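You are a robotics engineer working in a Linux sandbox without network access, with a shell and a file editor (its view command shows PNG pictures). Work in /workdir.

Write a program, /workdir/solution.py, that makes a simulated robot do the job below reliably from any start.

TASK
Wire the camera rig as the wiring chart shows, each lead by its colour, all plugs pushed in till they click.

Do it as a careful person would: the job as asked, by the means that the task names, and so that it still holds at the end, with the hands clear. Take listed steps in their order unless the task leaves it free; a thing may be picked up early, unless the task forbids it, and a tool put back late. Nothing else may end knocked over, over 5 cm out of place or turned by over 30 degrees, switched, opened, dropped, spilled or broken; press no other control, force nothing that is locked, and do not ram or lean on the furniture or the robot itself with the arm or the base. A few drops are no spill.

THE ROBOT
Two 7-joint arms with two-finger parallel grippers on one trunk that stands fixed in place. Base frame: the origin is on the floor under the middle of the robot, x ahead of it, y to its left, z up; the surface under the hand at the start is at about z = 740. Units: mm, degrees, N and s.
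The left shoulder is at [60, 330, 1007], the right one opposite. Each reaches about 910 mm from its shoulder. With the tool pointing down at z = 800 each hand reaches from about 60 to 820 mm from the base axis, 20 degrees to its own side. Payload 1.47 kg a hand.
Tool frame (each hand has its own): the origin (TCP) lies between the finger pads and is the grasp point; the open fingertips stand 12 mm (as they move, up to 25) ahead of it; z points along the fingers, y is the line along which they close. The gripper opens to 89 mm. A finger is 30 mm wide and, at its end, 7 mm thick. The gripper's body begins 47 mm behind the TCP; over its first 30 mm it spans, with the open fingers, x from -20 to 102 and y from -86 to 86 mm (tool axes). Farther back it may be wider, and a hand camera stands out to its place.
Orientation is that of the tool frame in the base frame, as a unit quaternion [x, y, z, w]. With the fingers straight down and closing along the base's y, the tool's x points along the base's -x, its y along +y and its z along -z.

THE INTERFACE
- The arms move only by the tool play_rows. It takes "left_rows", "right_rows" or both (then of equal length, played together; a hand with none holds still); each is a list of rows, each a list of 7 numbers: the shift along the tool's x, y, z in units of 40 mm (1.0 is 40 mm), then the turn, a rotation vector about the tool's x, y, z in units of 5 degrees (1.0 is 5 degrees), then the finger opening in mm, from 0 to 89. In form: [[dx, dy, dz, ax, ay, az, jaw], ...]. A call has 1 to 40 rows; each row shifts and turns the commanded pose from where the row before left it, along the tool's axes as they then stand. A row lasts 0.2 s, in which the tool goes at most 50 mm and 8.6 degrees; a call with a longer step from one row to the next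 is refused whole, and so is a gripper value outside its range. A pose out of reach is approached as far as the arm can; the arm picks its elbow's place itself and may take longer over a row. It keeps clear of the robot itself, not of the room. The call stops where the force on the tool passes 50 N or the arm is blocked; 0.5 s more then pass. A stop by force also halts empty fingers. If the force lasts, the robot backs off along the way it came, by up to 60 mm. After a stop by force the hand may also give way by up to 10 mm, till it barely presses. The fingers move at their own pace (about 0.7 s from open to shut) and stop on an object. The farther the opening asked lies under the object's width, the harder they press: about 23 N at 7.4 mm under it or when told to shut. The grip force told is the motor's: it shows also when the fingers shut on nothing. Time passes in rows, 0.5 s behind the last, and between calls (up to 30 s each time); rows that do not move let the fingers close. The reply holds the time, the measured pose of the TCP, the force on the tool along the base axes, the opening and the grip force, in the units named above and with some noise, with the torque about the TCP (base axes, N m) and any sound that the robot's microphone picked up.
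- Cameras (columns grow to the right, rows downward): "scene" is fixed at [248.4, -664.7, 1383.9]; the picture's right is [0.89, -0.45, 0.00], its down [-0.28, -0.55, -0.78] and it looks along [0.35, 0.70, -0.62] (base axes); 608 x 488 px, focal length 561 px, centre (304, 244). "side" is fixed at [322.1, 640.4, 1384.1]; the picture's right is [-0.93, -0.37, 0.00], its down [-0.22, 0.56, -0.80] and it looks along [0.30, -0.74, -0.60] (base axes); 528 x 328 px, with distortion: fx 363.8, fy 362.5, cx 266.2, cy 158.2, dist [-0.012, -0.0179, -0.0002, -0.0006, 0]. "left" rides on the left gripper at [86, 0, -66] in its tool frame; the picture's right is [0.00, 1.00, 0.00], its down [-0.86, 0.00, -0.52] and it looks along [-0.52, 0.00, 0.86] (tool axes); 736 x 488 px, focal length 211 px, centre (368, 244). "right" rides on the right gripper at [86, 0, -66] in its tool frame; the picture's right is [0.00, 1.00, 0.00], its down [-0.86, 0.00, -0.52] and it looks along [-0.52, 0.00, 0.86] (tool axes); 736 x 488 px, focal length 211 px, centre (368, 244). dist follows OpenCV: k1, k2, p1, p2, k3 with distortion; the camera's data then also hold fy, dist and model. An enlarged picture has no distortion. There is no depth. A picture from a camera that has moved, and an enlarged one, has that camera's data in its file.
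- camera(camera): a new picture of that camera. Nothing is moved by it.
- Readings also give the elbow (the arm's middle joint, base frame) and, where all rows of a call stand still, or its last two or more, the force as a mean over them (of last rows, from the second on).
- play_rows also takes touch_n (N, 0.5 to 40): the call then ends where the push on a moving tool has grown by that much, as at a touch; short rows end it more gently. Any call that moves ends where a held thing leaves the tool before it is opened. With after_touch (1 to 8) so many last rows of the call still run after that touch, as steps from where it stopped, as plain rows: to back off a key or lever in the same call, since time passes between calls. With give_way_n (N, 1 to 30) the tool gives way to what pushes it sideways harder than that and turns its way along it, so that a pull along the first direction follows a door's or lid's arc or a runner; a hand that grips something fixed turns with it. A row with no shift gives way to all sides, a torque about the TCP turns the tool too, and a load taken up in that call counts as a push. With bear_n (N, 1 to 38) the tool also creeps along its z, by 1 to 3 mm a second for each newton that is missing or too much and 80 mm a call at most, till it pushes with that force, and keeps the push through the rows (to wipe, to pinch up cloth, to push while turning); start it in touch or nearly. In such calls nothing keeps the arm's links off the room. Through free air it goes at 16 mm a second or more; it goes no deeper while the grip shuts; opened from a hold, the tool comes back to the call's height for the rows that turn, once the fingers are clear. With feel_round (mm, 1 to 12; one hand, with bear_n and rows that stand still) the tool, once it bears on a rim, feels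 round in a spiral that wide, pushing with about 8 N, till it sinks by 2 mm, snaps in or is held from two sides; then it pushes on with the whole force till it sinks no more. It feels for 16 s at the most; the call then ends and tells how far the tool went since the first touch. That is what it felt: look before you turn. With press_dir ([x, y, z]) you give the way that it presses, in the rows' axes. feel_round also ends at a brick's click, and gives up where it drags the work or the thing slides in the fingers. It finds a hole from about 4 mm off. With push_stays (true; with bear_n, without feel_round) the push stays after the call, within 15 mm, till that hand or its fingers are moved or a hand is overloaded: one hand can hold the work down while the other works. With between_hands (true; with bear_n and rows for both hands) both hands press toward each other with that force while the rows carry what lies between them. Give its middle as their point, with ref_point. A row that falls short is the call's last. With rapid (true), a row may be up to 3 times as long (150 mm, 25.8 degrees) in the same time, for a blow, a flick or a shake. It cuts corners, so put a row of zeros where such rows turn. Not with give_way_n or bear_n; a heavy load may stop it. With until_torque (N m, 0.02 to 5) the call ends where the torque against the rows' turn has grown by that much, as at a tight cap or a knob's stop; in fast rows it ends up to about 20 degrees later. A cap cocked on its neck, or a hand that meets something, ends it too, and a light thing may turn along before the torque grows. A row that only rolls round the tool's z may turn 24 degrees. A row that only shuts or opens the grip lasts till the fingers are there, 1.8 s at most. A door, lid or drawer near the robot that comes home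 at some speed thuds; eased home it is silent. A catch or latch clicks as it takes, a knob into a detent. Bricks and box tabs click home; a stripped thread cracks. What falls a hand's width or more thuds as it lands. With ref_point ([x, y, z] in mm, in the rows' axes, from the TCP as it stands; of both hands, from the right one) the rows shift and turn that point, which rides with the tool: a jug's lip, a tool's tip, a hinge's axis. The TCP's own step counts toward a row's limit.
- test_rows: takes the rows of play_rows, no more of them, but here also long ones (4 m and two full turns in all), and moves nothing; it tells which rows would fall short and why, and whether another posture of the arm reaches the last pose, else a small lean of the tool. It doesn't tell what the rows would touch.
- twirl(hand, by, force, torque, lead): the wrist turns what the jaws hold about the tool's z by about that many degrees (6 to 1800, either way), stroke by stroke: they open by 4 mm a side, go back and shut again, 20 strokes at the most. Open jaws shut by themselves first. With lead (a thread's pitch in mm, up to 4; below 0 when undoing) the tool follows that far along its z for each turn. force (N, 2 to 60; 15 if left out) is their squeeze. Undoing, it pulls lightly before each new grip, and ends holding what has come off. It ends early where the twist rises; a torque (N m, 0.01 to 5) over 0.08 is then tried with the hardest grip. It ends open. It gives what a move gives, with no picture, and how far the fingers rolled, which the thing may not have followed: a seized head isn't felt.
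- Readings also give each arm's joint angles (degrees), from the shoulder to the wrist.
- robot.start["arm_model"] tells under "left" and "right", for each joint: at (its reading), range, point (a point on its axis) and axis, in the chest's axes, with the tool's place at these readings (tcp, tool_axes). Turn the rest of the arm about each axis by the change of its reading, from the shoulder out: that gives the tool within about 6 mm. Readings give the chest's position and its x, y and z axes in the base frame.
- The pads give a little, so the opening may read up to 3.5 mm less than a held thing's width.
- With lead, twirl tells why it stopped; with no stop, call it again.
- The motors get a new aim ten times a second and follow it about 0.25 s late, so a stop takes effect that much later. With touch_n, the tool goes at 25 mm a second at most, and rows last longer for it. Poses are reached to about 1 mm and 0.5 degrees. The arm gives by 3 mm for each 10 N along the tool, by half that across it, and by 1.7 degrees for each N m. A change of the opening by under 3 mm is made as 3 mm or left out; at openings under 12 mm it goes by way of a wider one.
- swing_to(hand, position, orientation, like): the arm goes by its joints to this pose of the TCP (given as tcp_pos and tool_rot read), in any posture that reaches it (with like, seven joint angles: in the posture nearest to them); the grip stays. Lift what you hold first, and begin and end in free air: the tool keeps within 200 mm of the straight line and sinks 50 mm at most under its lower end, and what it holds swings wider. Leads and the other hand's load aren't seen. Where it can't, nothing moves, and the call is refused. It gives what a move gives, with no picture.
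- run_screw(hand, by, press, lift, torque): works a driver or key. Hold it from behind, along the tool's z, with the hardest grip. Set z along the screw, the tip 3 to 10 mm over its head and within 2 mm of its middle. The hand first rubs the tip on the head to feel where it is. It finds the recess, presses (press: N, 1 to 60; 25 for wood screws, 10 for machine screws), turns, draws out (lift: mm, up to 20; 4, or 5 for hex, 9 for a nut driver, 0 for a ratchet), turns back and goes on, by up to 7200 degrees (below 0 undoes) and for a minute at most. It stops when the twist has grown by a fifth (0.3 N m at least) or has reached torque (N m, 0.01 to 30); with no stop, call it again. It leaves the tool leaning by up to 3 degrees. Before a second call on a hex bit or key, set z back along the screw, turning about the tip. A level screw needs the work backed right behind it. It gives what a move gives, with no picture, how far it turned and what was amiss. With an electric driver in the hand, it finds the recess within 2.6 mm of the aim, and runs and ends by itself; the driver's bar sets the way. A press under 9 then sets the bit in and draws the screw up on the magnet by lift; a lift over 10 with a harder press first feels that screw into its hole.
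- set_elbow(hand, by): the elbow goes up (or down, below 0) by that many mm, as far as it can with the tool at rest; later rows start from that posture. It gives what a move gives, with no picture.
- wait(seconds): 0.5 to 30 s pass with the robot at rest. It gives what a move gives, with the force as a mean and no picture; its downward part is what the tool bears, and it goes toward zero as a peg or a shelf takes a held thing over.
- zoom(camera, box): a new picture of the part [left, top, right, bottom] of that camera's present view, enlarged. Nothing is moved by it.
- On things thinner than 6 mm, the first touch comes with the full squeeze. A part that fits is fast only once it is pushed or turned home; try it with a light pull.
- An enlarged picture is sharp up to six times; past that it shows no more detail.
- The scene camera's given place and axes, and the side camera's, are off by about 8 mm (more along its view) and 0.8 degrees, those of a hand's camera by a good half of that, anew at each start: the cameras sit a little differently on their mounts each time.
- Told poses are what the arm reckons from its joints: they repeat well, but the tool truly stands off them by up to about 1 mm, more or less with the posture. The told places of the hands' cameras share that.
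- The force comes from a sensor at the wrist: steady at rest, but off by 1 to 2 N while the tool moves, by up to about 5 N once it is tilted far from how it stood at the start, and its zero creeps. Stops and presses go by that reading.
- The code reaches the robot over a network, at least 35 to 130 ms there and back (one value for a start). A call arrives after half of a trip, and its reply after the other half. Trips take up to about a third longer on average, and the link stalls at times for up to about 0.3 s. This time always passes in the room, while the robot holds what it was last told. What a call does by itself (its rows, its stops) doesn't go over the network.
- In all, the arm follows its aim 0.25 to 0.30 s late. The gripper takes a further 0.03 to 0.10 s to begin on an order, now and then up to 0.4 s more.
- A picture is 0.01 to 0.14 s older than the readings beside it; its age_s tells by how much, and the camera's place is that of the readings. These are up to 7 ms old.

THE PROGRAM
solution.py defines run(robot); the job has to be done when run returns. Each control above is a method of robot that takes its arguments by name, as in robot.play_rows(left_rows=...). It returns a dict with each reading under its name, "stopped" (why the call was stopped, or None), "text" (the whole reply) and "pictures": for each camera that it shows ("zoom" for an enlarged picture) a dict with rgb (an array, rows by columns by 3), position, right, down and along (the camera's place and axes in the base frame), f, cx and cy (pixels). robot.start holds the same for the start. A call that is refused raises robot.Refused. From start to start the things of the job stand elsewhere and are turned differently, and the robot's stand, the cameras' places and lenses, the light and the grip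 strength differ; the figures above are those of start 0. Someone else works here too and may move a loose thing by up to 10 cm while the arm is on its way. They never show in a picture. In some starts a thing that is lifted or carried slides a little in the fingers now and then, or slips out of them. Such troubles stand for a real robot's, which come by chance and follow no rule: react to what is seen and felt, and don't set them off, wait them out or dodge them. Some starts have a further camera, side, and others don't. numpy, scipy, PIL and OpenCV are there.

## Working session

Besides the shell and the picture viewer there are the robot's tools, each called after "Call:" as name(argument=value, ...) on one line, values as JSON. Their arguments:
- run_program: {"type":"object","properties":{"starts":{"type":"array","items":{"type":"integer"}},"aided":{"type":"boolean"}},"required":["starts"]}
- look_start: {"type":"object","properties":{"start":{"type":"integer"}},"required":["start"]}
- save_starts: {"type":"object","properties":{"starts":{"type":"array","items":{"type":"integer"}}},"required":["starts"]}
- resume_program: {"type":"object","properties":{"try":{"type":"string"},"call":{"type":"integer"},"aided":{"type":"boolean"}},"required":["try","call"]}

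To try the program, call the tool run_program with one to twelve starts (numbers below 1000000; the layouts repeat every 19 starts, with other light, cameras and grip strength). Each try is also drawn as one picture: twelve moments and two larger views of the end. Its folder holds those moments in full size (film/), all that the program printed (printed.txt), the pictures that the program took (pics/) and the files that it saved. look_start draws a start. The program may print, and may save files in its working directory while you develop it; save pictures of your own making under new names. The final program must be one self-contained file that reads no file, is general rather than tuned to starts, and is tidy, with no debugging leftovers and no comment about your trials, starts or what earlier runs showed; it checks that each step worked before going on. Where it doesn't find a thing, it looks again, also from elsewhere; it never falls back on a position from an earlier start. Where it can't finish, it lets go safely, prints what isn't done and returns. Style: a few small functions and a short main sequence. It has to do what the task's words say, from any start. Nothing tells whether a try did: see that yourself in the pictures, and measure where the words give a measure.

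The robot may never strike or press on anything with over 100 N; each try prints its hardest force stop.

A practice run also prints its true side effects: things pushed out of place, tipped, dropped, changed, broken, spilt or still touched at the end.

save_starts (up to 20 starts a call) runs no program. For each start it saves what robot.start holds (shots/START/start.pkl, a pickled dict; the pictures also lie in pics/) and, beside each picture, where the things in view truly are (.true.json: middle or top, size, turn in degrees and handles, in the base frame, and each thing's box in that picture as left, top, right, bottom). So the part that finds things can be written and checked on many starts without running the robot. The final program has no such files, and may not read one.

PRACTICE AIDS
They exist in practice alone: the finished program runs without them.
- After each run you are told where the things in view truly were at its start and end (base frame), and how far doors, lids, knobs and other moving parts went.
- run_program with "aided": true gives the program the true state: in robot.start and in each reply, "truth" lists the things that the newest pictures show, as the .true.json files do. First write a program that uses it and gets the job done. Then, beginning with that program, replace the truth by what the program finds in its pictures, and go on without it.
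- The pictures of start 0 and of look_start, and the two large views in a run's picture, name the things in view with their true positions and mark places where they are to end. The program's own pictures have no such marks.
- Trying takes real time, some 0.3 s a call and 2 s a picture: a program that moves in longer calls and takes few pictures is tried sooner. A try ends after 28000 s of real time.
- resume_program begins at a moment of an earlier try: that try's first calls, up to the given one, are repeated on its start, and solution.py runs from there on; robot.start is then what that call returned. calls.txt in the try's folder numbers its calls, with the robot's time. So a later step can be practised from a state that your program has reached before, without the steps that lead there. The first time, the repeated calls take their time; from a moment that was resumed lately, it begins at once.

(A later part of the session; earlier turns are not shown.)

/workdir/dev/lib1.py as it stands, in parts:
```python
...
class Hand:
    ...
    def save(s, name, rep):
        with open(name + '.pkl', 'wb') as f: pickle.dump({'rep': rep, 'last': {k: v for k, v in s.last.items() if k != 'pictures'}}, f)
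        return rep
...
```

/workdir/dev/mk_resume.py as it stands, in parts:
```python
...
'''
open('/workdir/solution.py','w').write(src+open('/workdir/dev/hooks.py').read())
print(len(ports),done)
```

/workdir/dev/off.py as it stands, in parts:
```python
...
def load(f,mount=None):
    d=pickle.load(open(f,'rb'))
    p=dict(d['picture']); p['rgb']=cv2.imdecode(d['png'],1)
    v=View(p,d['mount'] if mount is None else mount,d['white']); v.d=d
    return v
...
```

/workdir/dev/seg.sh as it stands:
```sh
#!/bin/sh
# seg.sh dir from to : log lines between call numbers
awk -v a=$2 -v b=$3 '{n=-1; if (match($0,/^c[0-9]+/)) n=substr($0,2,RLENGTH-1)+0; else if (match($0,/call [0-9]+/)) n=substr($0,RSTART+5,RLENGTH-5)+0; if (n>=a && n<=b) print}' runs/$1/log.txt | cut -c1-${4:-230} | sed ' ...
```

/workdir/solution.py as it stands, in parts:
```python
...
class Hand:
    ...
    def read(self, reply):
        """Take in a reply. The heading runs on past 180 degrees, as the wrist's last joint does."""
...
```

```bash
cd /workdir && cat src/c_plugs.py src/d_handle.py
```

```text
# ---------------------------------------------------------------- finding the plugs
# A plug's own origin is the middle of its body's front face.

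def block(xs, ys, zs):
    return grid(xs, ys, zs).reshape(-1, 3).astype(float)


def rod(*sections):
    """Points round a part whose sections are circles: (x, radius)."""
    turn = np.radians(np.arange(0, 360, 15))
    return np.array([[x, r * np.cos(a), r * np.sin(a)] for x, r in sections for a in turn])


def bar(*sections):
    """The corners of a part whose sections are rectangles: (x, half width, half height)."""
    return np.vstack([block([x], [-y, y], [-z, z]) for x, y, z in sections])


BOOT = rod((-38, 2.8), (-27, 4.4))
BODY = {False: rod((-27.9, 5.85), (-27.45, 6.3), (-0.45, 6.3), (0, 5.85)),
        True: bar((-28, 5.85, 4.85), (-26.6, 7.25, 4.85), (-26.6, 5.85, 6.25),
                  (-1.4, 7.25, 4.85), (-1.4, 5.85, 6.25), (0, 5.85, 4.85))}
NOSE = {False: rod((0, 1.8), (11.5, 1.8), (13, 1.2)), True: bar((0, 6, 3.5), (10, 6, 3.5), (13, 5.2, 2.5))}
LATCH = block([-15, -0.9], [-2.6, 2.6], [6.1, 7.2])
LYING_HEIGHT = TABLE + 6.3


def sight_plugs(view, colour, low, high, pixel):
    """Rough poses of what looks like a lying plug of that colour in a rectangle, with scores, best first."""
    rim = int(36 / pixel)
    xs, ys = (np.arange(a - rim * pixel, b + rim * pixel, pixel) for a, b in zip(low, high))
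    own, others = (view.sample(image, grid(xs, ys, [LYING_HEIGHT])) for image in (view.colour(colour), view.others(colour)))
    disc = cv2.getStructuringElement(cv2.MORPH_ELLIPSE, (int(12 / pixel) | 1,) * 2)
    plan = np.maximum(own, 0.6 * np.minimum(others, cv2.dilate(own, disc)))
    headings, around, scores = np.arange(-180, 180, 10), np.arange(-rim, rim + 1) * pixel, []
    weigh = lambda *parts: cv2.filter2D(plan, -1, sum(weight * part / part.sum() for weight, part in parts))
    latch = 0.4 * (colour in SQUARE)
    for heading in headings:
        x, y, _ = np.moveaxis(to_local(np.array([0, 0, 0, heading, 0, 0]), grid(around, around, [0])), -1, 0)
        body, tail, nose, off = np.abs(x) < 12, (x > -34) & (x < -17), (x > 16) & (x < 28), np.abs(y)
        both = lambda side, half: np.minimum(*(weigh((1.0, body & (np.abs(y - s) < half))) for s in (-side, side)))
        scores.append(both(4.6, 1.8) - 0.45 * both(12.5, 2.5) + 0.3 * latch + weigh(
            (-0.3, body & (off > 10) & (off < 15)), (0.4, tail & (off < 2)), (-0.2, tail & (off > 6) & (off < 9)),
            (-0.9, nose & (off < 5.5)), (-latch, body & (x > 0) & (off < 2.5))))
    scores = np.array(scores)[:, rim:-rim, rim:-rim]
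    best, which, found = scores.max(0), scores.argmax(0), []
    while best.max() > 0.6 and len(found) < 4:
        i, j = np.unravel_index(best.argmax(), best.shape)
        middle = np.array([xs[rim + i], ys[rim + j], LYING_HEIGHT, headings[which[i, j]], 0, 0])
        found.append((best[i, j], shifted(middle, 14)))
        x, y, _ = np.moveaxis(to_local(middle, grid(xs[rim:-rim], ys[rim:-rim], [0])), -1, 0)
        best[(np.abs(x + 5) < 30) & (np.abs(y) < 11)] = 0
    return found


def tail_up(plug, pitch):
    """A lying plug's pose, tipped about its middle so that it rests on its front."""
    tipped = shifted(shifted(plug, -13) + [0, 0, 0, 0, pitch, 0], 13)
    tipped[2] = max(LYING_HEIGHT, TABLE + 1.5 + 13 * np.sin(np.radians(pitch)))
    return tipped


def plug_parts(view, pose, square):
    """The convex parts that a plug shows to a camera, the hindmost first."""
    eye = to_local(pose, view.at)
    parts = [BOOT, BODY[square], NOSE[square]][::1 if eye[0] > 0 else -1] + [LATCH] * int(square and eye[2] > 0)
    return [to_base(pose, part) for part in parts]


def outlines(view, parts, covers, spacing):
    """Points along the visible outlines of convex parts, and the outlines' normals in the picture."""
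    labels, places, normals = np.zeros(view.rgb.shape[:2], np.uint8), [], []
    for label, part in enumerate(parts + covers, 1):
        cv2.fillConvexPoly(labels, cv2.convexHull(view.project(part).round().astype(np.int32)), label)
    for label, part in enumerate(parts, 1):
        ring = cv2.convexHull(view.project(part).astype(np.float32), returnPoints=False).ravel()
        ring = part[np.r_[ring, ring[0]]]
        sides = np.diff(view.project(ring), axis=0)
        lengths = np.linalg.norm(sides, axis=1)
        ends = np.r_[0, np.cumsum(lengths)]
        at = np.linspace(0, ends[-1], int(ends[-1] / spacing) + 3)[1:-1]
        place = np.array([np.interp(at, ends, column) for column in ring.T]).T
        normal = (sides[:, ::-1] * [1, -1] / lengths[:, None])[np.searchsorted(ends, at) - 1]
        inside = (view.project(place) - 1.5 * normal).astype(np.float32)
        shows = cv2.remap(labels, inside[None], None, cv2.INTER_NEAREST)[0] == label
        places.append(place)
        normals.append(normal * shows[:, None])
    return np.vstack(places), np.vstack(normals)


def find_edges(view, pose, square, covers, reach):
    """For points on a plug's outlines: how far off the picture's edge is (mm), its strength, and how the pose moves them."""
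    scale = view.f / np.linalg.norm(view.at - pose[:3])
    places, normals = outlines(view, plug_parts(view, pose, square), covers, 0.7 * scale)
    pixels, across = view.project(places), np.linspace(-2 * reach, 2 * reach, 41)
    lines = (pixels[:, None] + normals[:, None] * across[:, None] * scale).astype(np.float32)
    profiles = cv2.remap(view.log, lines, None, cv2.INTER_LINEAR, borderMode=cv2.BORDER_REPLICATE)
    change = np.linalg.norm(np.gradient(profiles, across * scale, axis=1), axis=2)
    best = (change * np.exp(-0.5 * (across / reach) ** 2)).argmax(1)
    change *= np.abs(across - across[best, None]) < 2.5 / scale
    peak = np.maximum(change - 0.6 * change.max(1, keepdims=True), 1e-9)
    nudged = [view.project(to_base(pose + 0.01 * step, to_local(pose, places))) for step in np.eye(6)]
    slopes = ((nudged - pixels) * normals).sum(2).T / scale / 0.01
    return np.c_[peak @ across / peak.sum(1), np.minimum(change.max(1) / 0.04, 1), slopes][normals.any(1)]


def snap_to_edges(views, square, pose, leeway, covers):
    """The share of a plug's outlines that lie on edges in the views, and the pose near a given one at which they do."""
    start, hold = pose, 1 / np.r_[leeway, 25 if square else 0.01]
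    for reach in (2.5, 1.5, 1.5, 1, 0.7, 0.5, 0.4):
        edges = np.vstack([find_edges(view, pose, square, covers, reach) for view in views])
        offsets, strengths, slopes, step = edges[:, 0], edges[:, 1], edges[:, 2:], np.zeros(6)
        for _ in range(5):
            weights = strengths / np.hypot(1, (offsets - slopes @ step) * 3 / reach)
            step = np.linalg.lstsq(np.r_[slopes * weights[:, None], np.diag(hold)],
                                   np.r_[offsets * weights, (start - pose) * hold], rcond=None)[0]
        pose = pose + step
    return np.sum((np.abs(offsets) < 0.3) & (strengths > 0.5)) / max(len(edges), 1), pose


def fit_plug(views, colour, guess, leeway, covers=()):
    """The best fit of a plug of that colour near a guess: (share of its outlines found, pose).

    `leeway` tells how far each number may stray from the guess; `covers` are solids in front of the plug.
    """
    nudges = np.diag([3, 1.3, 0.2 * leeway[2], 5, 0.4 * leeway[4], 0])
    starts = [chain(chain(shifted(guess, -13), nudge), np.r_[13, np.zeros(5)]) for nudge in np.r_[nudges, -nudges[:5]]]
    fits = [snap_to_edges(views, colour in SQUARE, start, leeway, list(covers)) for start in starts]
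    share, pose = max(fits, key=lambda fit: fit[0])
    return share * all(view.area(view.colour(colour), pose, (-38, -2), (-8, 8)) > 110 for view in views), pose


def shows_latch(view, colour, plug):
    """Whether a square plug has its light latch where that pose has it."""
    return view.area(1 - view.colour(colour), shifted(plug, z=7), (-14, -2), (-2, 2)) > 10


def sight_in_port(view, colour, port):
    """The pose, in a port's axes, of the plug of that colour that sticks in it; None if there is none."""
    device = to_base(port, block([0.5, 40], [-30, 30], [-20, 29]))
    guesses = [shifted(port, -gap) for gap in (0, 5, 10)]
    fits = [fit_plug([view], colour, guess, [10, 10, 0.3, 20, 0.5], [device]) for guess in guesses]
    share, plug = max(fits, key=lambda fit: fit[0])
    return chain(inverse(port), plug) if share > 0.55 else None


def lead_spots(view, colour, plug):
    """Poses along a lead, every 12 mm from the plug's nose backward, as far as the cable can be followed."""
    spots = [shifted(plug, x) for x in range(4, -45, -12)]
    spot = shifted(np.r_[plug[:2], TABLE + 3, plug[3], 0, 0], -44)
    turns = np.outer(np.arange(-16, 17, 2), [0, 0, 0, 1, 0, 0])
    for count in range(20 if plug[4] < 15 else 0):
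        cover = np.array([view.area(view.colour(colour), spot + turn, (-18, 0), (-2, 2)) for turn in turns])
        if cover.max() < 22:
            break
        spot = shifted(spot + np.average(turns, 0, np.maximum(cover - 0.9 * cover.max(), 0)), -6)
        spots += [spot] * (count % 2)
    return spots


def crowding(view, colour, spot, half_width):
    """Areas (mm²) at a spot of a lead: of other leads over it, and of cables and of plugs where the fingers would go."""
    points = to_base(spot, grid(np.arange(-25.5, 26), np.arange(-29.5, 30), [0]))
    others, anything = view.sample(view.others(colour), points), view.sample(view.colour("any"), points)
    bulk = cv2.morphologyEx(anything, cv2.MORPH_OPEN, cv2.getStructuringElement(cv2.MORPH_ELLIPSE, (9, 9)))
    off = np.abs(np.arange(-29.5, 30)) - half_width
    area = lambda image, low, high: image[10:-10, (off > low) & (off < high)].sum()
    return area(others, -half_width, -2), area(others, -2, 2) + area(anything, 2, 12), area(bulk, 4, 11)


def crossing(view, colour, start, ends):
    """For each of these ends, how surely another lead lies across the straight way to it."""
    return view.sample(view.others(colour), np.linspace(start, ends, 60, axis=1))[:, 15:].max(1)


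# ---------------------------------------------------------------- handling a plug

OPEN = 22
GRIP_BACK = 19
SHALLOW = 4.8  # Fingertips this high over the table pass over a cable.
FINGERTIPS = block([-15, 15], [-18, 18], [-25])
CARRY_HEIGHT = TABLE + 96
SEARCH = [(0, 0), (0, 2), (0, -2), (2, 0), (-2, 0), (0, 4), (0, -4)]


def gripper_outline():
    """Points on the slightly opened gripper, in the hand's own axes."""
    heights = np.arange(-25, 62, 2.5)
    widths = np.interp(heights, [-25, -17, 20, 45, 62], [18, 26, 31, 63, 63])
    fingers = [block([-15, 0, 15], np.linspace(-w, w, 9), [z]) for z, w in zip(heights, widths)]
    body = block(np.linspace(-20, 102, 16), np.linspace(-52, 52, 9), [47, 55, 62])
    return np.vstack(fingers + [body, block([-20, 0, 20], [-55, 55], np.arange(70, 200, 10))])


GRIPPER = gripper_outline()


def collides(pose, rig, seated=(), margin=3.0):
    """Whether the gripper at this pose would touch the rig or a plug in its port."""
    points = to_base(pose, GRIPPER)
    x, y, _ = to_local(rig, points).T
    hit = (x > -margin) & (np.abs(y) < 325) & (points[:, 2] < DEVICE_TOP + 3) | (x > -5) & (points[:, 2] < TABLE + 14)
    for port in seated:
        x, y, z = to_local(port, points).T
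        hit |= (x > -55) & (np.abs(y) < 10) & (np.abs(z) < 10)
    return hit.any()


def over_table(pose):
    """How high the fingertips are over the table."""
    return to_base(pose, FINGERTIPS)[:, 2].min() - TABLE


def grasp_pose(spot, rig, seated):
    """The most upright pose of the hand that takes a spot of a lead deeply and clear of the rig, or None."""
    tilts = itertools.product(range(0, -25, -4), range(-33, 34, 3))
    for pitch, roll in sorted(tilts, key=lambda tilt: abs(tilt[1]) + 0.6 * abs(tilt[0])):
        pose = shifted(np.r_[spot[:4], pitch, roll], z=19)
        pose = shifted(pose, z=-min(over_table(pose), 9) / axes(pose)[2, 2])
        if not collides(pose, rig, seated):
            return pose
    return None


def take(hand, pose, spare=0.0):
    """Close the fingers at a pose. If it is on the table, feel for that and keep `spare` mm above it."""
    above = lambda: -to_local(hand.pose, pose[:3])[2]
    if not (hand.travel(shifted(pose, z=88)) and hand.move(shifted(pose, z=25))):
        return False
    hand.settle(shifted(pose, z=25), within=0.8)
    hand.move(shifted(pose, z=7), step=4, touch_n=6)
    if above() > 22:
        return False
    if over_table(pose) > max(spare, 0.5):
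        hand.move(pose, step=1.5, touch_n=5)
    else:
        for _ in range(2):
            hand.move(shifted(pose, z=-7), step=1, touch_n=4.5)
            note('touch', above(), hand.force)
            if over_table(hand.pose) < 2.5:
                break
        else:
            spare = 0
        # A tilted hand's lower finger lifts as it closes, so the hand may sink by as much.
        hand.move(shifted(hand.pose, z=spare or 0.5 - 5 * abs(np.sin(np.radians(pose[5])))))
    if above() > 7:
        return False
    hand.grip(0)
    note('grip', above(), hand.force, hand.width)
    return hand.width > 2


def let_go(hand):
    """Open the fingers and rise. A cable that is drawn taut round them gets slack, so that it falls off."""
    hand.grip(max(hand.jaw, OPEN))
    for rise in (20, 40, 40):
        if hand.pose[2] < TRAVEL_HEIGHT:
            hand.move(shifted(hand.pose, z=rise), touch_n=7)
        pull = np.linalg.norm(hand.force[:2])
        if pull > 2.2:
            note('ease', hand.force, hand.pose)
            hand.move(hand.pose + np.r_[30 * hand.force[:2] / pull, 0, 0, 0, 0], touch_n=7)


def carry(hand, goal, height=CARRY_HEIGHT):
    """Lift what the hand holds and bring it over a pose. False if the lead snags or slips out."""
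    width, start = hand.width, hand.pose
    for pose in (shifted(start, z=height - start[2]), np.r_[goal[:2], height, goal[3:]]):
        if not hand.move(pose, touch_n=9) or hand.width < max(width - 4, 2):
            note('carry failed', hand.stopped, hand.width, width, hand.force)
            return False
    return True


def lay_down(hand):
    """Lower what the hand holds till it touches the table, and let go."""
    if hand.jaw == 0 and hand.width > 2:
        hand.move(hand.pose - [0, 0, over_table(hand.pose) - 1.5, 0, 0, 0], step=3, touch_n=5)
    let_go(hand)


def check_held(hand, colour, held):
    """The plug's pose in the hand as the camera shows it; None if it isn't seen there."""
    view = hand.look(to_base(hand.pose, held[:3]), zoom=4)
    fingers = [to_base(hand.pose, block([-15, 15], [side * (hand.width / 2 - 1.2), side * 15], [-25, 10])) for side in (-1, 1)]
    plug = chain(hand.pose, held)
    for _ in range(3):
        share, plug = fit_plug([view], colour, plug, [15, 10, 15, 15, 30], fingers)
        if share > 0.9:
            break
    seen = chain(inverse(hand.pose), plug) * [1, 0, 1, 0, 1, colour in SQUARE] - [0, 0, 0, 0, 0.4, 0]
    note('in hand', seen, share)
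    if share < 0.78 or colour in SQUARE and not shows_latch(view, colour, plug):
        return None
    if np.all(np.abs(seen - held)[[0, 2, 4]] < [2.5, 2.5, 3]):
        seen[:3] = (seen + held)[:3] / 2
    return seen


def along_port(hand, port, distance):
    """The hand's pose, moved that far toward a port."""
    return np.r_[hand.pose[:3] + axes(port)[:, 0] * distance, hand.pose[3:]]


def press(hand, port):
    """Push the held plug on into its port. True if it clicks."""
    for force in (20, 30):
        goal = along_port(hand, port, 24)
        hand.move(goal, step=1.2, touch_n=force)
        note('push', force, hand.clicked, to_local(port, hand.pose[:3]), hand.force)
        clicked = hand.clicked
        if not hand.stopped:  # The arm has given way; take its aim back to where it stands.
            hand.move(2 * hand.pose - goal)
        if clicked or hand.width < 8:
            break
    return clicked


def push_home(hand, port, held):
    """Feel the held plug's nose into the port and push till it clicks. Draws it back if it doesn't."""
    seat = hand.unwound(chain(port, inverse(held)))
    at = lambda x, y=0.0, z=0.0: np.r_[seat[:3] + axes(port) @ [x, y, z], seat[3:]]
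    depth = lambda: to_local(port, to_base(hand.pose, held[:3]))[0]
    if not hand.move(at(-22), step=5, touch_n=9):
        return False
    width = hand.width
    for y, z in SEARCH:
        hand.move(at(-18, y, z))
        hand.settle(at(-18, y, z))
        hand.move(at(6, y, z), step=1.5, touch_n=10)
        note('in?', y, z, hand.pose - at(0), hand.force)
        if hand.clicked or depth() > -10.5 and press(hand, port):
            return True
        if depth() > -8 or abs(hand.width - width) > 0.35:
            break
    hand.move(along_port(hand, port, -24 - depth()), step=5)
    return False


def insert(hand, colour, held, port):
    """Bring the held plug to its port, see how it sits in the fingers, and plug it in."""
    for _ in range(3):
        if not carry(hand, hand.unwound(chain(shifted(port, -26), inverse(held)))):
            return False
        held = check_held(hand, colour, held)
        if held is None or abs(held[5]) > 24 or abs(held[4]) > 35 or collides(chain(port, inverse(held)), port, margin=0.5):
            return False
        if push_home(hand, port, held):
            return True
    return False
```

```bash
cd /workdir && cat src/e_job.py; cat dev/hooks.py; cat build.sh
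```

```text
# ---------------------------------------------------------------- the job

# How far from the rig a lead waits for its turn, clear of the loops of those wired before it.
WAITING = dict(zip(WIRING, (0, 180, 300, 300)))


class Job:
    def __init__(self, robot):
        self.hands = [Hand(robot, "left"), Hand(robot, "right")]
        self.rig = None
        self.ports = {}
        self.done = {}  # The depth at which each plugged port's plug was seen.
        self.tries = dict.fromkeys(WIRING, 0)
        self.missed = np.zeros(2)  # Where a plug lay that the fingers didn't get.

    def nearest_hand(self, pose):
        return min(self.hands, key=lambda hand: np.linalg.norm(pose[:2] - hand.shoulder))

    def use(self, hand):
        """That hand, with the other one out of its way."""
        self.hands[hand is self.hands[0]].park()
        hand.jaw = OPEN
        return hand

    def open_ports(self, colour):
        return [key for key in WIRING[colour] if key in self.ports and key not in self.done]

    def seated(self):
        return [self.ports[key] for key in self.done]

    def grasp(self, hand, spot):
        pose = grasp_pose(spot, self.rig, self.seated())
        return hand.unwound(pose) if pose is not None and hand.reaches(pose) else None

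    def find_ports(self):
        for x, hand in itertools.product((380, 300), self.hands):
            self.use(hand).travel(hand.camera_pose([x, 60 * hand.side, TABLE + 340], -180 * hand.side, 22))
            self.rig = sight_rig(hand.look())
            if self.rig is not None:
                break
        else:
            return
        along = lambda name, label: DEVICES[name][0] + DEVICES[name][1][label]
        for hand in self.hands:
            keys = [key for key in sum(WIRING.values(), []) if self.nearest_hand(shifted(self.rig, 0, along(*key))) is hand]
            devices = survey(self.use(hand), self.rig, [name for name in DEVICES if name in dict(keys)])
            note(hand.name, hand.mount, devices)
            self.ports.update({(name, label): shifted(devices[name], 0, DEVICES[name][1][label])
                               for name, label in keys if name in devices})
        if self.ports:
            self.rig = np.mean([shifted(pose, 0, -along(*key)) for key, pose in self.ports.items()], 0)

    def overview(self, hand, colour):
        """A picture of the table, with the seated plugs painted over, and the lead's loose plugs in it.

        The hand looks from elsewhere where no plug shows well, and while the lead makes no headway.
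        """
        spots = [(self.rig[0] - max(WAITING[colour] + 50, 180), 20, 1.4), (280, 80, 1), (480, 170, 1.2), (540, -70, 1)]
        for x, y, zoom in np.roll(spots, -(self.tries[colour] // 2), 0):
            self.use(hand).travel(hand.camera_pose([x, y * hand.side, TABLE + 330], 0, -28))
            view = hand.look([self.rig[0] - 180, y * hand.side, TABLE], zoom)
            for port in self.seated():
                view.blank(to_base(port, block([-50, 3], [-10, 10], [-9, 9])))
            found = sight_plugs(view, colour, (220, -560), (self.rig[0] - 3, 560), 1.5)
            note('overview', colour, found)
            if found and found[0][0] > 0.85:
                break
        return view, found

    def candidates(self, colour, found):
        """Rough poses of a lead's loose plugs, in the order to try them, each with the port that leaves no twist."""
        keys, plugs = self.open_ports(colour), [pose for _, pose in found]
        pairs = [(plug, min(keys, key=lambda key: abs(self.ports[key][1] - plug[1]))) for plug in plugs]
        if len(keys) > 1 and len(found) > 1 and found[1][0] > 0.6 * found[0][0]:
            far, near = sorted(plugs[:2], key=lambda plug: -plug[0])
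            pairs[:2] = zip([far, near], keys if to_local(near, far[:3])[1] > 0 else keys[::-1])
        return pairs

    def inspect(self, hand, colour, rough):
        """A picture from straight above a plug, and its pose; None if it isn't there."""
        self.use(hand).ready_for(rough)
        middle = shifted(rough, -13)[:3]
        above = hand.camera_pose(middle + [0, 0, 178], hand.unwound(rough, 150)[3])
        if not hand.reaches(above, 10):
            above = hand.camera_pose(middle + [0, 0, 178], hand.bearing(rough))
        hand.travel(hand.unwound(above))
        view = hand.look(shifted(rough, -45)[:3], zoom=1.8)
        for _, flat in sight_plugs(view, colour, middle[:2] - 20, middle[:2] + 20, 0.8)[:1]:
            fits = [fit_plug([view], colour, tail_up(flat, pitch), [10, 10, 2, 20, 12]) for pitch in (0, 25, 50)]
            share, plug = max(fits, key=lambda fit: fit[0] - abs(fit[1][4]) / 500)
            note('inspect', plug, share, [f[0] for f in fits])
            if share > max((0.66 if colour in SQUARE else 0.6) - 0.04 * self.tries[colour], 0.5):
                return view, plug
        return view, None

    def body_grasp(self, hand, plug):
        """The hand's pose that takes a plug so that it can be plugged in, or None."""
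        pose = self.grasp(hand, shifted(plug, -GRIP_BACK - max(plug[4], 0) / 6))
        return pose if pose is not None and abs(pose[5]) < 25 and pose[4] > -13 else None

    def pick(self, hand, colour, view, plug, spare):
        """Take the plug by its body, after a second look. Gives its pose in the hand, or None."""
        hand.travel(shifted(self.body_grasp(hand, plug), z=88))
        second = hand.look(shifted(plug, -13)[:3], zoom=3)
        share, plug = fit_plug([view, second], colour, plug, [10, 10, 10, 20, 30])
        note('pick', plug, share, hand.pose[4:], spare)
        if abs(plug[4]) < 6 and shifted(plug, -13)[2] < LYING_HEIGHT + 4:
            plug = np.r_[plug[:2], LYING_HEIGHT, plug[3], 0, 0]
        grasp = self.body_grasp(hand, plug)
        if share < 0.45 or grasp is None:
            return None
        if take(hand, grasp, spare) and 11.5 < hand.width < (17.3 if colour in SQUARE else 14.3):
            held = chain(inverse(hand.pose), plug) * [1, 0, 1, 0, 1, 0]
            note('held', held)
            return held
        let_go(hand)
        return None

    def bare_place(self, table, colour, plug, hands, clear):
        """The way from a plug to the nearest bare place that is so far clear of the rig and in these hands' reach."""
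        xs, ys = np.arange(280, self.rig[0], 2.0), np.arange(-450, 450, 2.0)
        bare = table.sample(1 - table.colour("any"), grid(xs, ys, [TABLE + 3])) > 0.5
        room = 2 * cv2.distanceTransform(bare.astype(np.uint8), cv2.DIST_L2, 3)[::4, ::4].ravel()
        places, body = block(xs[::4], ys[::4], [LYING_HEIGHT]), shifted(plug, -GRIP_BACK)
        crossed = crossing(table, colour, body[:3], places)
        cost = np.linalg.norm(places - body[:3], axis=1) + 6 * np.maximum(38 - room, 0) + 40 * crossed
        cost += 1e4 * (to_local(self.rig, places)[:, 0] > -clear)
        tethers = [(hand.shoulder, REACH - 40) for hand in hands]
        tethers += [(self.ports[key][:2], 440) for key in WIRING[colour] if key in self.done]
        for anchor, length in tethers:
            cost += 1e4 * (np.linalg.norm(places[:, :2] - anchor, axis=1) > length)
        return np.r_[places[cost.argmin(), :2] - body[:2], 0, 0, 0, 0]

    def shift_lead(self, hand, colour, view, plug, way, lift=50):
        """Take a lead where the fingers have most room, and move its plug that way or draw it back by its cable."""
        spots, holds = lead_spots(view, colour, plug), []
        crowds = np.array([crowding(view, colour, spot, 7 if i < 4 else 4) for i, spot in enumerate(spots)])
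        for i, spot in enumerate(spots):
            back = shifted(spot, -75) - [np.clip(plug[0] - self.rig[0] + 60, 0, 30), 0, 0, 0, 0, 0]
            grasp, release = self.grasp(hand, spot), self.grasp(hand, spot + way if i < 6 else back)
            if grasp is not None and release is not None:
                spare = SHALLOW * (i < 5 and crowds[i, 1] > 15)
                cost = crowds[i] @ [4, 0.3 if spare else 1, 3] + crowds[i:i + 6, 0].max() + 8 * i
                holds.append((cost + 3 * abs(grasp[5]) - 2 * grasp[4], i, grasp, spare, release))
        if holds:
            best = sorted(holds)[:3]
            _, i, grasp, spare, release = best[self.tries[colour] // 3 % len(best)]
            note('pull free', [(h[1], int(h[0])) for h in holds], i, grasp, spare, release - grasp, lift)
            hand.jaw = OPEN if i < 4 else 15
            if take(hand, grasp, spare):
                carry(hand, np.r_[release[:3], grasp[3], release[4:]], hand.pose[2] + lift)
            lay_down(hand)

    def plug_in(self, hand, colour, held, key, aside):
        """Plug in what the hand holds; failing that, lay it down at `aside`."""
        port = self.ports[key]
        if hand.reaches(shifted(port, -10)) and insert(hand, colour, held, port):
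            note('DONE', key)
            self.done[key] = None
            let_go(hand)
            return
        note('aside', aside)
        if hand.width > 2:
            carry(hand, aside)
        lay_down(hand)

    def step(self, colour):
        """Plug in one end of a lead, or bring it to where it can be taken better."""
        table, found = self.overview(self.nearest_hand(self.ports[self.open_ports(colour)[0]]), colour)
        for rough, key in self.candidates(colour, found):
            owner = self.nearest_hand(self.ports[key])
            hand = owner if owner.reaches(shifted(rough, -GRIP_BACK), 8) else self.nearest_hand(rough)
            note('==', colour, key, rough, hand.name)
            view, plug = self.inspect(hand, colour, rough)
            if plug is not None:
                break
        else:
            return
        over, beside, bulk = crowding(view, colour, shifted(plug, -GRIP_BACK), 7)
        note('crowding', over, beside, bulk, colour not in SQUARE or shows_latch(view, colour, plug))
        way = self.bare_place(table, colour, plug, [hand, owner], 95)
        missed, self.missed = np.linalg.norm(plug[:2] - self.missed) < 15, np.zeros(2)
        if missed or over > 10 or bulk > 70 or self.body_grasp(hand, plug) is None:
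            return self.shift_lead(hand, colour, view, plug, way)
        held = self.pick(hand, colour, view, plug, SHALLOW * (beside > 15))
        if held is None:
            self.missed = plug[:2]
            return
        aside = hand.pose * [1, 1, 1, 1, 0, 0] + way
        if hand is owner and colour in SQUARE and not shows_latch(view, colour, plug):
            # Which side of a plug is up follows from how its lead lies, so lay that as it is to end.
            aside = hand.unwound(shifted(self.ports[key], -130 - 30 * (self.tries[colour] % 3)))
        self.plug_in(hand, colour, held, key, aside)
        if hand is owner or key in self.done:
            self.check_port(colour, key)

    def lay_back(self, colour):
        """Lay a lead's plugs down where they are to wait, the hindmost first."""
        hand = self.hands[0]
        for _ in range(3):
            table, found = self.overview(hand, colour)
            plugs = [shifted(plug, -GRIP_BACK) for score, plug in found[:2] if score > 0.8]
            plugs = [plug for plug in plugs if to_local(self.rig, plug[:3])[0] > 25 - WAITING[colour]]
            if not plugs:
                return
            rough = shifted(min(plugs, key=lambda plug: plug[0]), GRIP_BACK)
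            hand = self.nearest_hand(rough)
            note('==', colour.upper(), None, rough, hand.name)
            view, plug = self.inspect(hand, colour, rough)
            if plug is not None:
                way = self.bare_place(table, colour, plug, [hand], WAITING[colour] + 55 * (len(plugs) - 1))
                # Lifted, a cable that lies under another lead could sweep over that one's plug and hook round it.
                body = shifted(plug, -GRIP_BACK)[:3]
                free = crossing(table, colour, body, [body + way[:3]]) < 0.5
                self.shift_lead(hand, colour, view, plug, way, 4 if free else 50)

    def wire(self, colour):
        for _ in range(8):
            left = len(self.open_ports(colour))
            if left:
                self.step(colour)
                self.tries[colour] = 0 if len(self.open_ports(colour)) < left else self.tries[colour] + 1

    def check_port(self, colour, key):
        """Look whether a port holds its plug. One that stands out or askew is pushed home, or else plugged in anew."""
        port = self.ports[key]
        hand = self.use(self.nearest_hand(port))
        for attempt in range(3):
            hand.travel(hand.camera_pose(shifted(port, -5, 0, 160)[:3], port[3]))
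            plug = sight_in_port(hand.look(shifted(port, -20)[:3], zoom=3), colour, port)
            note('check', key, plug)
            plugged, depth = key in self.done or attempt, self.done.pop(key, None)
            if plugged and plug is not None and plug[0] > (-2 if depth is None else depth - 1) and abs(plug[3]) < 4:
                self.done[key] = plug[0] if depth is None else depth
                return
            if plug is None or attempt == 2:
                return
            if take(hand, hand.unwound(shifted(port, plug[0] - GRIP_BACK, -plug[3] / 5, 19))) and hand.width > 11:
                if not press(hand, port) and attempt:
                    hand.move(along_port(hand, port, -24), step=5)
                    self.plug_in(hand, colour, np.r_[GRIP_BACK, 0, -19, 0, 0, 0], key, hand.unwound(shifted(port, -150)))
            let_go(hand)

    def check_ports(self):
        leads = {key: colour for colour, keys in WIRING.items() for key in keys}
        for key in sorted(self.ports, key=lambda key: self.ports[key][1]):
            self.check_port(leads[key], key)

    def missing(self):
        return [(colour, key) for colour, keys in WIRING.items() for key in keys if key not in self.done]


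def run(robot):
    job = Job(robot)
    try:
        job.find_ports()
        for colour in list(WIRING)[:0:-1] if job.ports else []:
            job.lay_back(colour)
        for _ in range(3):
            for colour in WIRING:
                job.wire(colour)
            job.check_ports()
            if not job.missing():
                break
    except robot.Refused as refusal:
        print(f"The robot refused a move: {refusal}")
    for hand in job.hands:
        if hand.jaw == 0:
            lay_down(hand)
        hand.park()
    for colour, key in job.missing():
        print(f"Not done: the {colour} lead is not in {' '.join(key)}.")

# ---- development hooks
import pickle as _pk, time as _tm
np.set_printoptions(precision=1, suppress=True, linewidth=220)
_n = [0]
def _log(*a):
    with open('log.txt', 'a') as f: print(*a, file=f)
_look = Hand.look
def _dlook(self, *a, **k):
    v = _look(self, *a, **k); _n[0] += 1; v.tag = _n[0]
    with open(f'v{_n[0]:03d}.pkl', 'wb') as f:
        _pk.dump({'picture': {k: x for k, x in v.picture.items() if k != 'rgb'}, 'png': cv2.imencode('.png', v.picture['rgb'])[1], 'mount': self.mount, 'white': self.white, 'pose': self.pose, 'hand': self.name, 'width': self.width, 'args': (a, k), 'truth': _truth[0]}, f)
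    near = ''
    if a and _truth[0]:
        t = min([t for t in _truth[0] if 'plug' in t['name']] or [None], key=lambda t: t and np.linalg.norm(np.array(t['centre']) - a[0]))
        if t and np.linalg.norm(np.array(t['centre']) - a[0]) < 40: near = f"{t['name']} {t['centre']} hd {wrap(t.get('yaw', 0) + 90)} tilt {t.get('tilt')} local {to_local(self.pose, t['centre'])}"
    _log(f'  [v{_n[0]:03d}] {self.name} call {_calls[0]}', near, 'q', _q.get(self.name))
    return v
Hand.look = _dlook
_truth = [None]; _calls = [0]; _q = {}
class _Spy:
    def __init__(s, r): s._r = r; s.start = r.start; s.Refused = r.Refused
    def __getattr__(s, k):
        def call(**kw):
            try: rep = getattr(s._r, k)(**kw)
            except s._r.Refused as e:
                _calls[0] += 1; _log(f'    call {_calls[0]} REFUSED', k, str(e)[:200]); raise
            _calls[0] += 1
            for h in ('left', 'right'):
                if h + '_joint angles' in rep: _q[h] = [int(v) for v in rep[h + '_joint angles'][:3]]
            if k == 'swing_to' and rep['stopped']: _log(f'    call {_calls[0]} SWINGSTOP', rep['stopped'])
            if 'truth' in rep and rep.get('pictures'): _truth[0] = rep['truth']
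            if k == 'play_rows' and (rep['stopped'] and kw.get('touch_n') != 4.5 or rep.get('heard')):
                h = 'left' if 'left_rows' in kw else 'right'
                _log(f"    call {_calls[0]} t={rep['t']} {h} {rep[h+'_tcp_pos']} F={rep[h+'_ft_force']} heard={rep.get('heard')} stop={str(rep['stopped'])[30:130]}")
            return rep
        return call
_move = Hand.move
def _dmove(self, goal, *a, **k):
    ok = _move(self, goal, *a, **k)
    if not ok and not self.stopped: _log(f'    call {_calls[0]} SHORT', self.name, np.asarray(goal), self.pose - goal, self.force)
    return ok
Hand.move = _dmove
def note(*a):
    def f(x):
        if isinstance(x, (float, np.floating)): return f'{x:.2f}'
        if isinstance(x, (list, tuple)): return '(' + ', '.join(f(y) for y in x) + ')'
        return str(x)
    _log(f'c{_calls[0]}', *[f(x) for x in a])
_run = run
def run(robot):
    return _run(_Spy(robot))
#!/bin/sh
cd /workdir; cat src/*.py "$@" dev/hooks.py > solution.py; python -m pyflakes solution.py 2>/dev/null; python -c "import solution"
```

```bash
cd /workdir && ls runs | tail -15; d=$(ls -d runs/022_* | grep 101); echo $d; sh dev/seg.sh $d 300 322 220; grep -h " check " runs/022_*/log.txt | awk '{print $0}' | grep -v None | sed -E 's/.*\[ *(-?[0-9.]+).*/\1/' | sort -n | uniq -c
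```

```text
021_start92
021_start93
021_start94
022_start100
022_start101
022_start102
022_start105
022_start106
022_start113
022_start117
022_start136
022_start95
022_start97
022_start98
022_start99
runs/022_start101
      1 -2.9
      1 -1.4
      1 -1.
      1 -0.8
      1 -0.7
      2 -0.3
      2 -0.2
      7 -0.1
      2 -0.
      3 0.
      1 0.1
     12 0.2
     23 0.3
     16 0.4
     18 0.5
     13 0.6
     17 0.7
     15 0.8
     15 0.9
     10 1.
     11 1.1
      6 1.2
      6 1.3
      4 1.4
      3 1.5
      1 1.6
      1 1.7awk: fatal: cannot open file `runs/runs/022_start101/log.txt' for reading: No such file or directory
```

```bash
cd /workdir && sh dev/seg.sh 022_start101 296 322 260; grep -H " check " runs/022_*/log.txt runs/021_*/log.txt | grep -E '\[ *-(0\.[5-9]|[1-9])' | cut -c1-160
```

```text
 [v041] right call 298 green plug [523.0, -160.0, 746.0] hd 82.0 tilt 90 local [ 7. 2.3 -107.5] q [1, 13, 18]
c298 pick [ 526.8 -148. 745.5 81.4 0.8 -0.1] 0.62 [-0.2 0. ] 0.00
c303 touch 0.20 [ 0. -0.2 -0.3]
c305 grip 0.40 [ 0.2 -0.2 0. ] 14.30
c305 held [ 18.6 -0. -19.2 -0. 0.3 0. ]
 [v042] right call 309 green plug [662.0, -36.0, 816.0] hd 0.0 tilt 90 local [ 5.7 1.1 -19.3] q [23, 46, 3]
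c309 in hand [ 17.7 -0. -21. -0. 0.2 1.4] 0.96
 call 312 t=503.7 right [676.8, -38.1, 808.9] F=[0.9, 0.2, -0.6] heard=None stop=: the force on the tool changed by as much as was asked; the commanded pose now lies on the row's li
c312 in? 0 0 [-6.2 -0.6 -0.9 0. 0.4 -0.1] [ 0.9 0.2 -0.6]
 call 313 t=506.0 right [680.6, -38.0, 809.0] F=[5.7, 0.7, -3.3] heard=snap stop= the force on the tool changed by as much as was asked; the commanded pose now lies on the row's lin
c313 push 20 True [-20.6 0. 19.2] [ 5.7 0.7 -3.3]
c313 DONE (SWITCH, LAN 1)
 [v043] right call 319 green plug [686.0, -37.0, 790.0] hd -1.0 tilt 89 local [ 76. 1.4 -93.7] q [24, 34, 4]
c319 check (SWITCH, LAN 1) [-1.4 -1.1 -0. -0.7 -0. -0.4]
runs/022_start101/log.txt:c319 check (SWITCH, LAN 1) [-1.4 -1.1 -0.  -0.7 -0.  -0.4]
runs/022_start101/log.txt:c544 check (SWITCH, LAN 1) [-1.  -1.1 -0.  -0.8 -0.  -0.4]
runs/022_start106/log.txt:c522 check (CAMERA B, DATA) [-2.9  1.9 -0.  -6.7 -0.  -0.4]
runs/022_start117/log.txt:c299 check (SWITCH, LAN 1) [-0.8 -0.   0.   0.2 -0.3 -0.1]
runs/022_start117/log.txt:c501 check (SWITCH, LAN 1) [-0.7  0.2 -0.  -0.4 -0.1 -0.1]
runs/021_start85/log.txt:c566 check (CAMERA A, DATA) [-0.5  0.1 -0.   0.  -0.2 -0.5]
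runs/021_start89/log.txt:c362 check (SWITCH, LAN 1) [-0.9 -1.  -0.   0.1 -0.  -0.3]
runs/021_start89/log.txt:c587 check (CAMERA B, SYNC) [-0.7 -1.1  0.  -0.3  0.   0. ]
runs/021_start89/log.txt:c593 check (CAMERA B, SYNC) [-0.5 -1.2  0.  -0.3  0.  -0. ]
runs/021_start89/log.txt:c599 check (SWITCH, LAN 1) [-0.6 -1.  -0.  -0.1 -0.1 -0.6]
runs/021_start93/log.txt:c282 check (TRIGGER, OUT 2) [-0.5  0.7 -0.1  0.2 -0.   0. ]
runs/021_start93/log.txt:c357 check (CAMERA A, DATA) [-0.5  0.5 -0.1  0.   0.2 -0.4]
runs/021_start93/log.txt:c534 check (CAMERA A, SYNC) [-0.5  0.6 -0.  -0.1 -0.  -0. ]
```

```bash
cd /workdir && ls shots | tr '\n' ' '; echo; ls shots/0 shots/0/pics 2>/dev/null; python - <<'E'
import json,glob
t=json.load(open(sorted(glob.glob('shots/0/pics/*scene*.true.json'))[0]))
for x in (t if isinstance(t,list) else t.get('things',t)): print(str(x)[:230])
E
```

```text
0 1 10 11 12 13 14 15 16 17 18 2 3 4 5 6 7 8 9 
shots/0:
pics
start.pkl

shots/0/pics:
000_left.json
000_left.png
000_left.true.json
000_right.json
000_right.png
000_right.true.json
000_scene.json
000_scene.png
000_scene.true.json
000_side.json
000_side.png
000_side.true.json
{'name': 'yellow lead', 'centre': [428.0, 110.0, 743.0], 'corners': [[337.0, 181.0, 742.0], [496.0, -18.0, 746.0], [525.0, 22.0, 746.0], [369.0, 210.0, 742.0]], 'top_z': 746.0, 'box': [144, 237, 275, 293]}
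{'name': 'yellow plug', 'centre': [510.0, -38.0, 746.0], 'size': [13.0, 13.0, 52.0], 'yaw': -145.0, 'tilt': 90, 'foot_top_z': [740.0, 753.0], 'box': [268, 290, 296, 303]}
{'name': 'yellow plug', 'centre': [537.0, 1.0, 746.0], 'size': [13.0, 13.0, 52.0], 'yaw': -151.0, 'tilt': 90, 'foot_top_z': [740.0, 753.0], 'box': [274, 271, 300, 284]}
{'name': 'green lead', 'centre': [606.0, -342.0, 744.0], 'corners': [[561.0, -451.0, 743.0], [598.0, -459.0, 742.0], [660.0, -215.0, 746.0], [617.0, -204.0, 746.0]], 'top_z': 747.0, 'box': [393, 340, 505, 488]}
{'name': 'green plug', 'centre': [622.0, -181.0, 746.0], 'size': [14.0, 13.0, 51.0], 'yaw': -13.0, 'tilt': 90, 'foot_top_z': [740.0, 753.0], 'box': [380, 320, 397, 346]}
{'name': 'green plug', 'centre': [665.0, -192.0, 746.0], 'size': [14.0, 13.0, 51.0], 'yaw': -13.0, 'tilt': 90, 'foot_top_z': [740.0, 753.0], 'box': [407, 316, 425, 341]}
{'name': 'orange lead', 'centre': [429.0, 230.0, 744.0], 'corners': [[367.0, 327.0, 742.0], [452.0, 87.0, 746.0], [505.0, 119.0, 746.0], [406.0, 344.0, 742.0]], 'top_z': 747.0, 'box': [141, 198, 243, 263]}
{'name': 'orange plug', 'centre': [462.0, 65.0, 746.0], 'size': [13.0, 13.0, 52.0], 'yaw': -157.0, 'tilt': 90, 'foot_top_z': [740.0, 753.0], 'box': [221, 261, 243, 276]}
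{'name': 'orange plug', 'centre': [514.0, 97.0, 746.0], 'size': [13.0, 13.0, 52.0], 'yaw': -158.0, 'tilt': 90, 'foot_top_z': [740.0, 753.0], 'box': [243, 243, 264, 257]}
{'name': 'blue lead', 'centre': [532.0, -351.0, 744.0], 'corners': [[490.0, -217.0, 747.0], [532.0, -467.0, 744.0], [573.0, -460.0, 747.0], [529.0, -216.0, 746.0]], 'top_z': 747.0, 'box': [322, 371, 478, 488]}
{'name': 'blue plug', 'centre': [486.0, -194.0, 746.0], 'size': [14.0, 13.0, 51.0], 'yaw': 9.0, 'tilt': 90, 'foot_top_z': [740.0, 753.0], 'box': [299, 356, 325, 384]}
{'name': 'blue plug', 'centre': [528.0, -193.0, 746.0], 'size': [14.0, 13.0, 51.0], 'yaw': 3.0, 'tilt': 90, 'foot_top_z': [740.0, 753.0], 'box': [326, 346, 349, 374]}
```

```bash
cd /workdir && python - <<'E'
import re
p='src/e_job.py'; s=open(p).read()
old="""            if plugged and plug is not None and plug[0] > (-2 if depth is None else depth - 1) and abs(plug[3]) < 4:
"""
new="""            least = -2 if attempt else -0.7 if depth is None else depth - 1
            if plugged and plug is not None and plug[0] > least and abs(plug[3]) < 4:
"""
assert old in s
open(p,'w').write(s.replace(old,new))
E
cat > final.sh <<'E'
#!/bin/sh
cd /workdir
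cat src/*.py | grep -vE '^\s*note\(' | cat -s > /tmp/final_raw.py
python - <<'P'
import re
s = open('/tmp/final_raw.py').read()
s = re.sub(r'\n\n(class |def |# -----)', r'\n\n\n\1', s)
s = re.sub(r'(# -----[^\n]*\n(?:#[^\n]*\n)*)\n\n(class |def )', r'\1\n\2', s)
s = re.sub(r'(\n    [^\n]*\n)\n([A-Z_]+ = )', r'\1\n\n\2', s)
open('/workdir/solution.py', 'w').write(s)
P
python -m pyflakes solution.py 2>/dev/null; python -c "import solution"; wc -l solution.py
E
chmod +x final.sh; ./final.sh; cat src/*.py | grep -vE '^\s*note\(' | diff - solution.py; awk 'length>125{print FILENAME": "FNR": "length}' solution.py
```

```text
952 solution.py
39a40
> 
246d246
< 
solution.py: 627: 127
```

```bash
cd /workdir && python - <<'E'
import json,glob
t=json.load(open('shots/0/pics/000_scene.true.json'))
for x in t:
    if 'plug' not in x['name'] and 'lead' not in x['name']: print(str(x)[:260])
E
sed -n 34,44p solution.py; ls dev; ls runs | sed -E 's/_start.*//' | uniq -c
```

```text
REACH = 712

# Hue (degrees) and least saturation, in log colour ratios against the table top.
HUES = {"yellow": (-75, 0.6), "orange": (-40, 0.55), "green": (-137, 0.4), "blue": (119, 0.22),
        "red": (-5, 0.7), "teal": (-175, 0.5)}


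CAMERA_AT = np.array([86.5, 0.0, 66.3])
CAMERA_AXES = np.array([[0, -1, 0], [-0.856, 0, 0.517], [-0.517, 0, -0.856]]).T
FLIP = np.diag([1.0, -1.0, -1.0])

ba0.py
brief.py
cal.py
cases.py
edge.py
first_views.py
hooks.py
ins.py
lay.py
lib0.py
lib1.py
loops.py
mk_resume.py
mk_sight.py
mont.py
off.py
order.py
peek.py
rect0.py
rigs.py
seg.sh
show.py
stat_crowd.py
t_ba.py
t_ba2.py
t_cal.py
t_chk.py
t_col.py
t_collect.py
t_edge.py
t_edge2.py
t_edge3.py
t_face.py
t_h2.py
t_hue.py
t_insp.py
t_new.py
t_ord.py
t_plug.py
t_roll.py
t_sight.py
t_sight2.py
tab.py
tri.py
v_sight.py
      1 002
      1 003
      1 004
      1 005
      1 006
      4 007
      6 008
     12 009
     12 010
      1 011
     12 012
     12 013
     12 014
      1 015
      1 016
      1 017
      1 018
      1 019
      1 020
     12 021
     12 022Traceback (most recent call last):
  File "<stdin>", line 4, in <module>
TypeError: string indices must be integers, not 'str'
```

```bash
cd /workdir && sed -i '/^s = re.sub(r.(\\n    \[/d' final.sh && ./final.sh && cat src/*.py | grep -vE '^\s*note\(' | diff - solution.py; python - <<'E'
import json,glob
t=json.load(open('shots/0/pics/000_scene.true.json'))
print(t.keys())
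for x in t['things']:
    if 'plug' not in x['name'] and 'lead' not in x['name']: print(str(x)[:260])
E
```

```text
949 solution.py
248d247
< 
364d362
< 
539d536
< 
dict_keys(['time_s', 'things'])
```

View /workdir/shots/7/pics/000_scene.png

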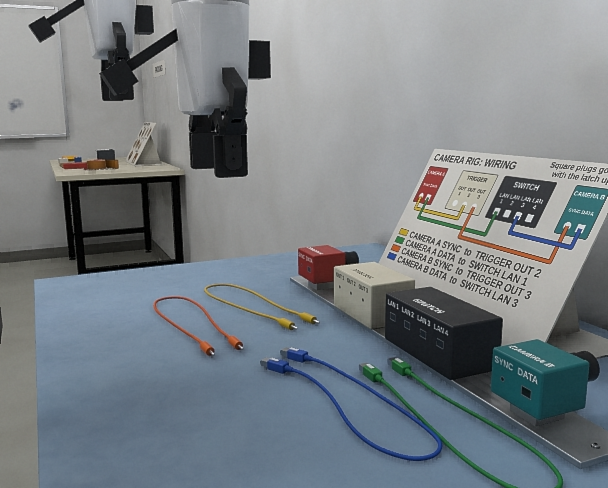

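```bash
cd /workdir && python - <<'E'
from PIL import Image
W,H=270,190
m=Image.new('RGB',(5*W,4*H))
for i in range(19):
    im=Image.open(f'shots/{i}/pics/000_scene.png').convert('RGB')
    m.paste(im.crop((338,120,608,310)),(i%5*W,i//5*H))
m.save('v/charts.png')
E
sed -n '243,252p;358,366p' solution.py
```

```text
        middle = np.clip(seen[:2] / seen[2] * lens["f"] + size / 2, half, size - half)
        box = [float(v) for v in np.r_[middle - half, middle + half]]
        return View(self.robot.zoom(camera=self.name, box=box)["pictures"]["zoom"], self.mount, self.white)


# ---------------------------------------------------------------- finding the ports

def sight_rig(view):
    """The rig's rough pose, from its red and its teal camera. None if they don't show."""
    blobs = []

def bar(*sections):
    """The corners of a part whose sections are rectangles: (x, half width, half height)."""
    return np.vstack([block([x], [-y, y], [-z, z]) for x, y, z in sections])

BOOT = rod((-38, 2.8), (-27, 4.4))
BODY = {False: rod((-27.9, 5.85), (-27.45, 6.3), (-0.45, 6.3), (0, 5.85)),
        True: bar((-28, 5.85, 4.85), (-26.6, 7.25, 4.85), (-26.6, 5.85, 6.25),
                  (-1.4, 7.25, 4.85), (-1.4, 5.85, 6.25), (0, 5.85, 4.85))}
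```

View /workdir/v/charts.png

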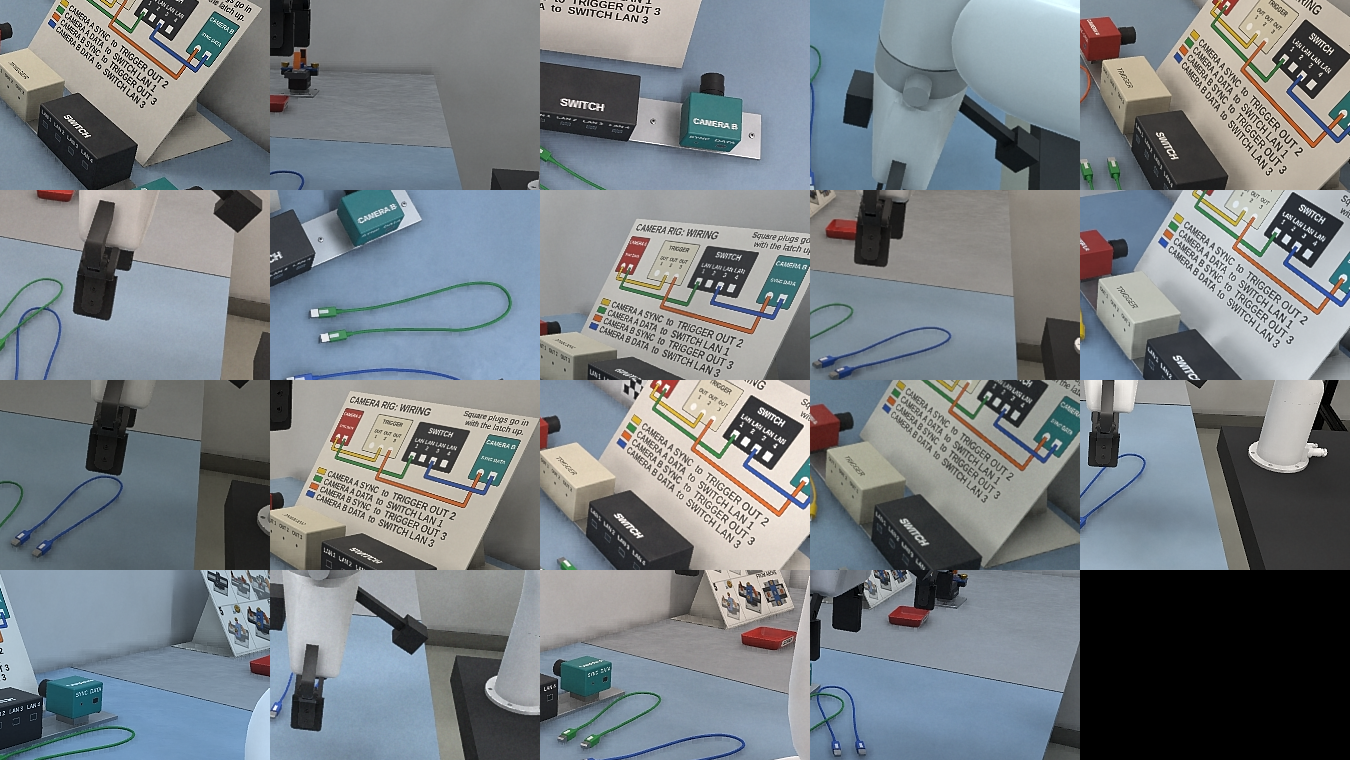

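```bash
cd /workdir && python - <<'E'
import pickle, numpy as np, cv2
from PIL import Image
ids=[1,2,3,5,6,8,10,14,15,16,17,18]
W,H=400,250
m=Image.new('RGB',(3*W,4*H))
for k,i in enumerate(ids):
    s=pickle.load(open(f'shots/{i}/start.pkl','rb'))
    best=None
    for n,p in s['pictures'].items():
        R=np.array([p['right'],p['down'],p['along']]).T
        u,v=np.meshgrid(np.linspace(260,-260,W),np.linspace(1,0,H))
        P=np.stack([800+v*130,u,770+v*270],-1)
        q=(P-np.array(p['position']))@R
        px=(q[...,:2]/np.maximum(q[...,2:],1)*p['f']+[p['cx'],p['cy']]).astype(np.float32)
        h,w=p['rgb'].shape[:2]
        inside=((px[...,0]>0)&(px[...,0]<w)&(px[...,1]>0)&(px[...,1]<h)).mean()
        area=cv2.contourArea(np.array([px[0,0],px[0,-1],px[-1,-1],px[-1,0]]))
        sc=inside**3*min(area,60000)
        if best is None or sc>best[0]: best=(sc,cv2.remap(p['rgb'],px,None,cv2.INTER_CUBIC))
    m.paste(Image.fromarray(best[1]),(k%3*W,k//3*H))
m.save('v/charts.png')
E
```

```text
(no output)
```

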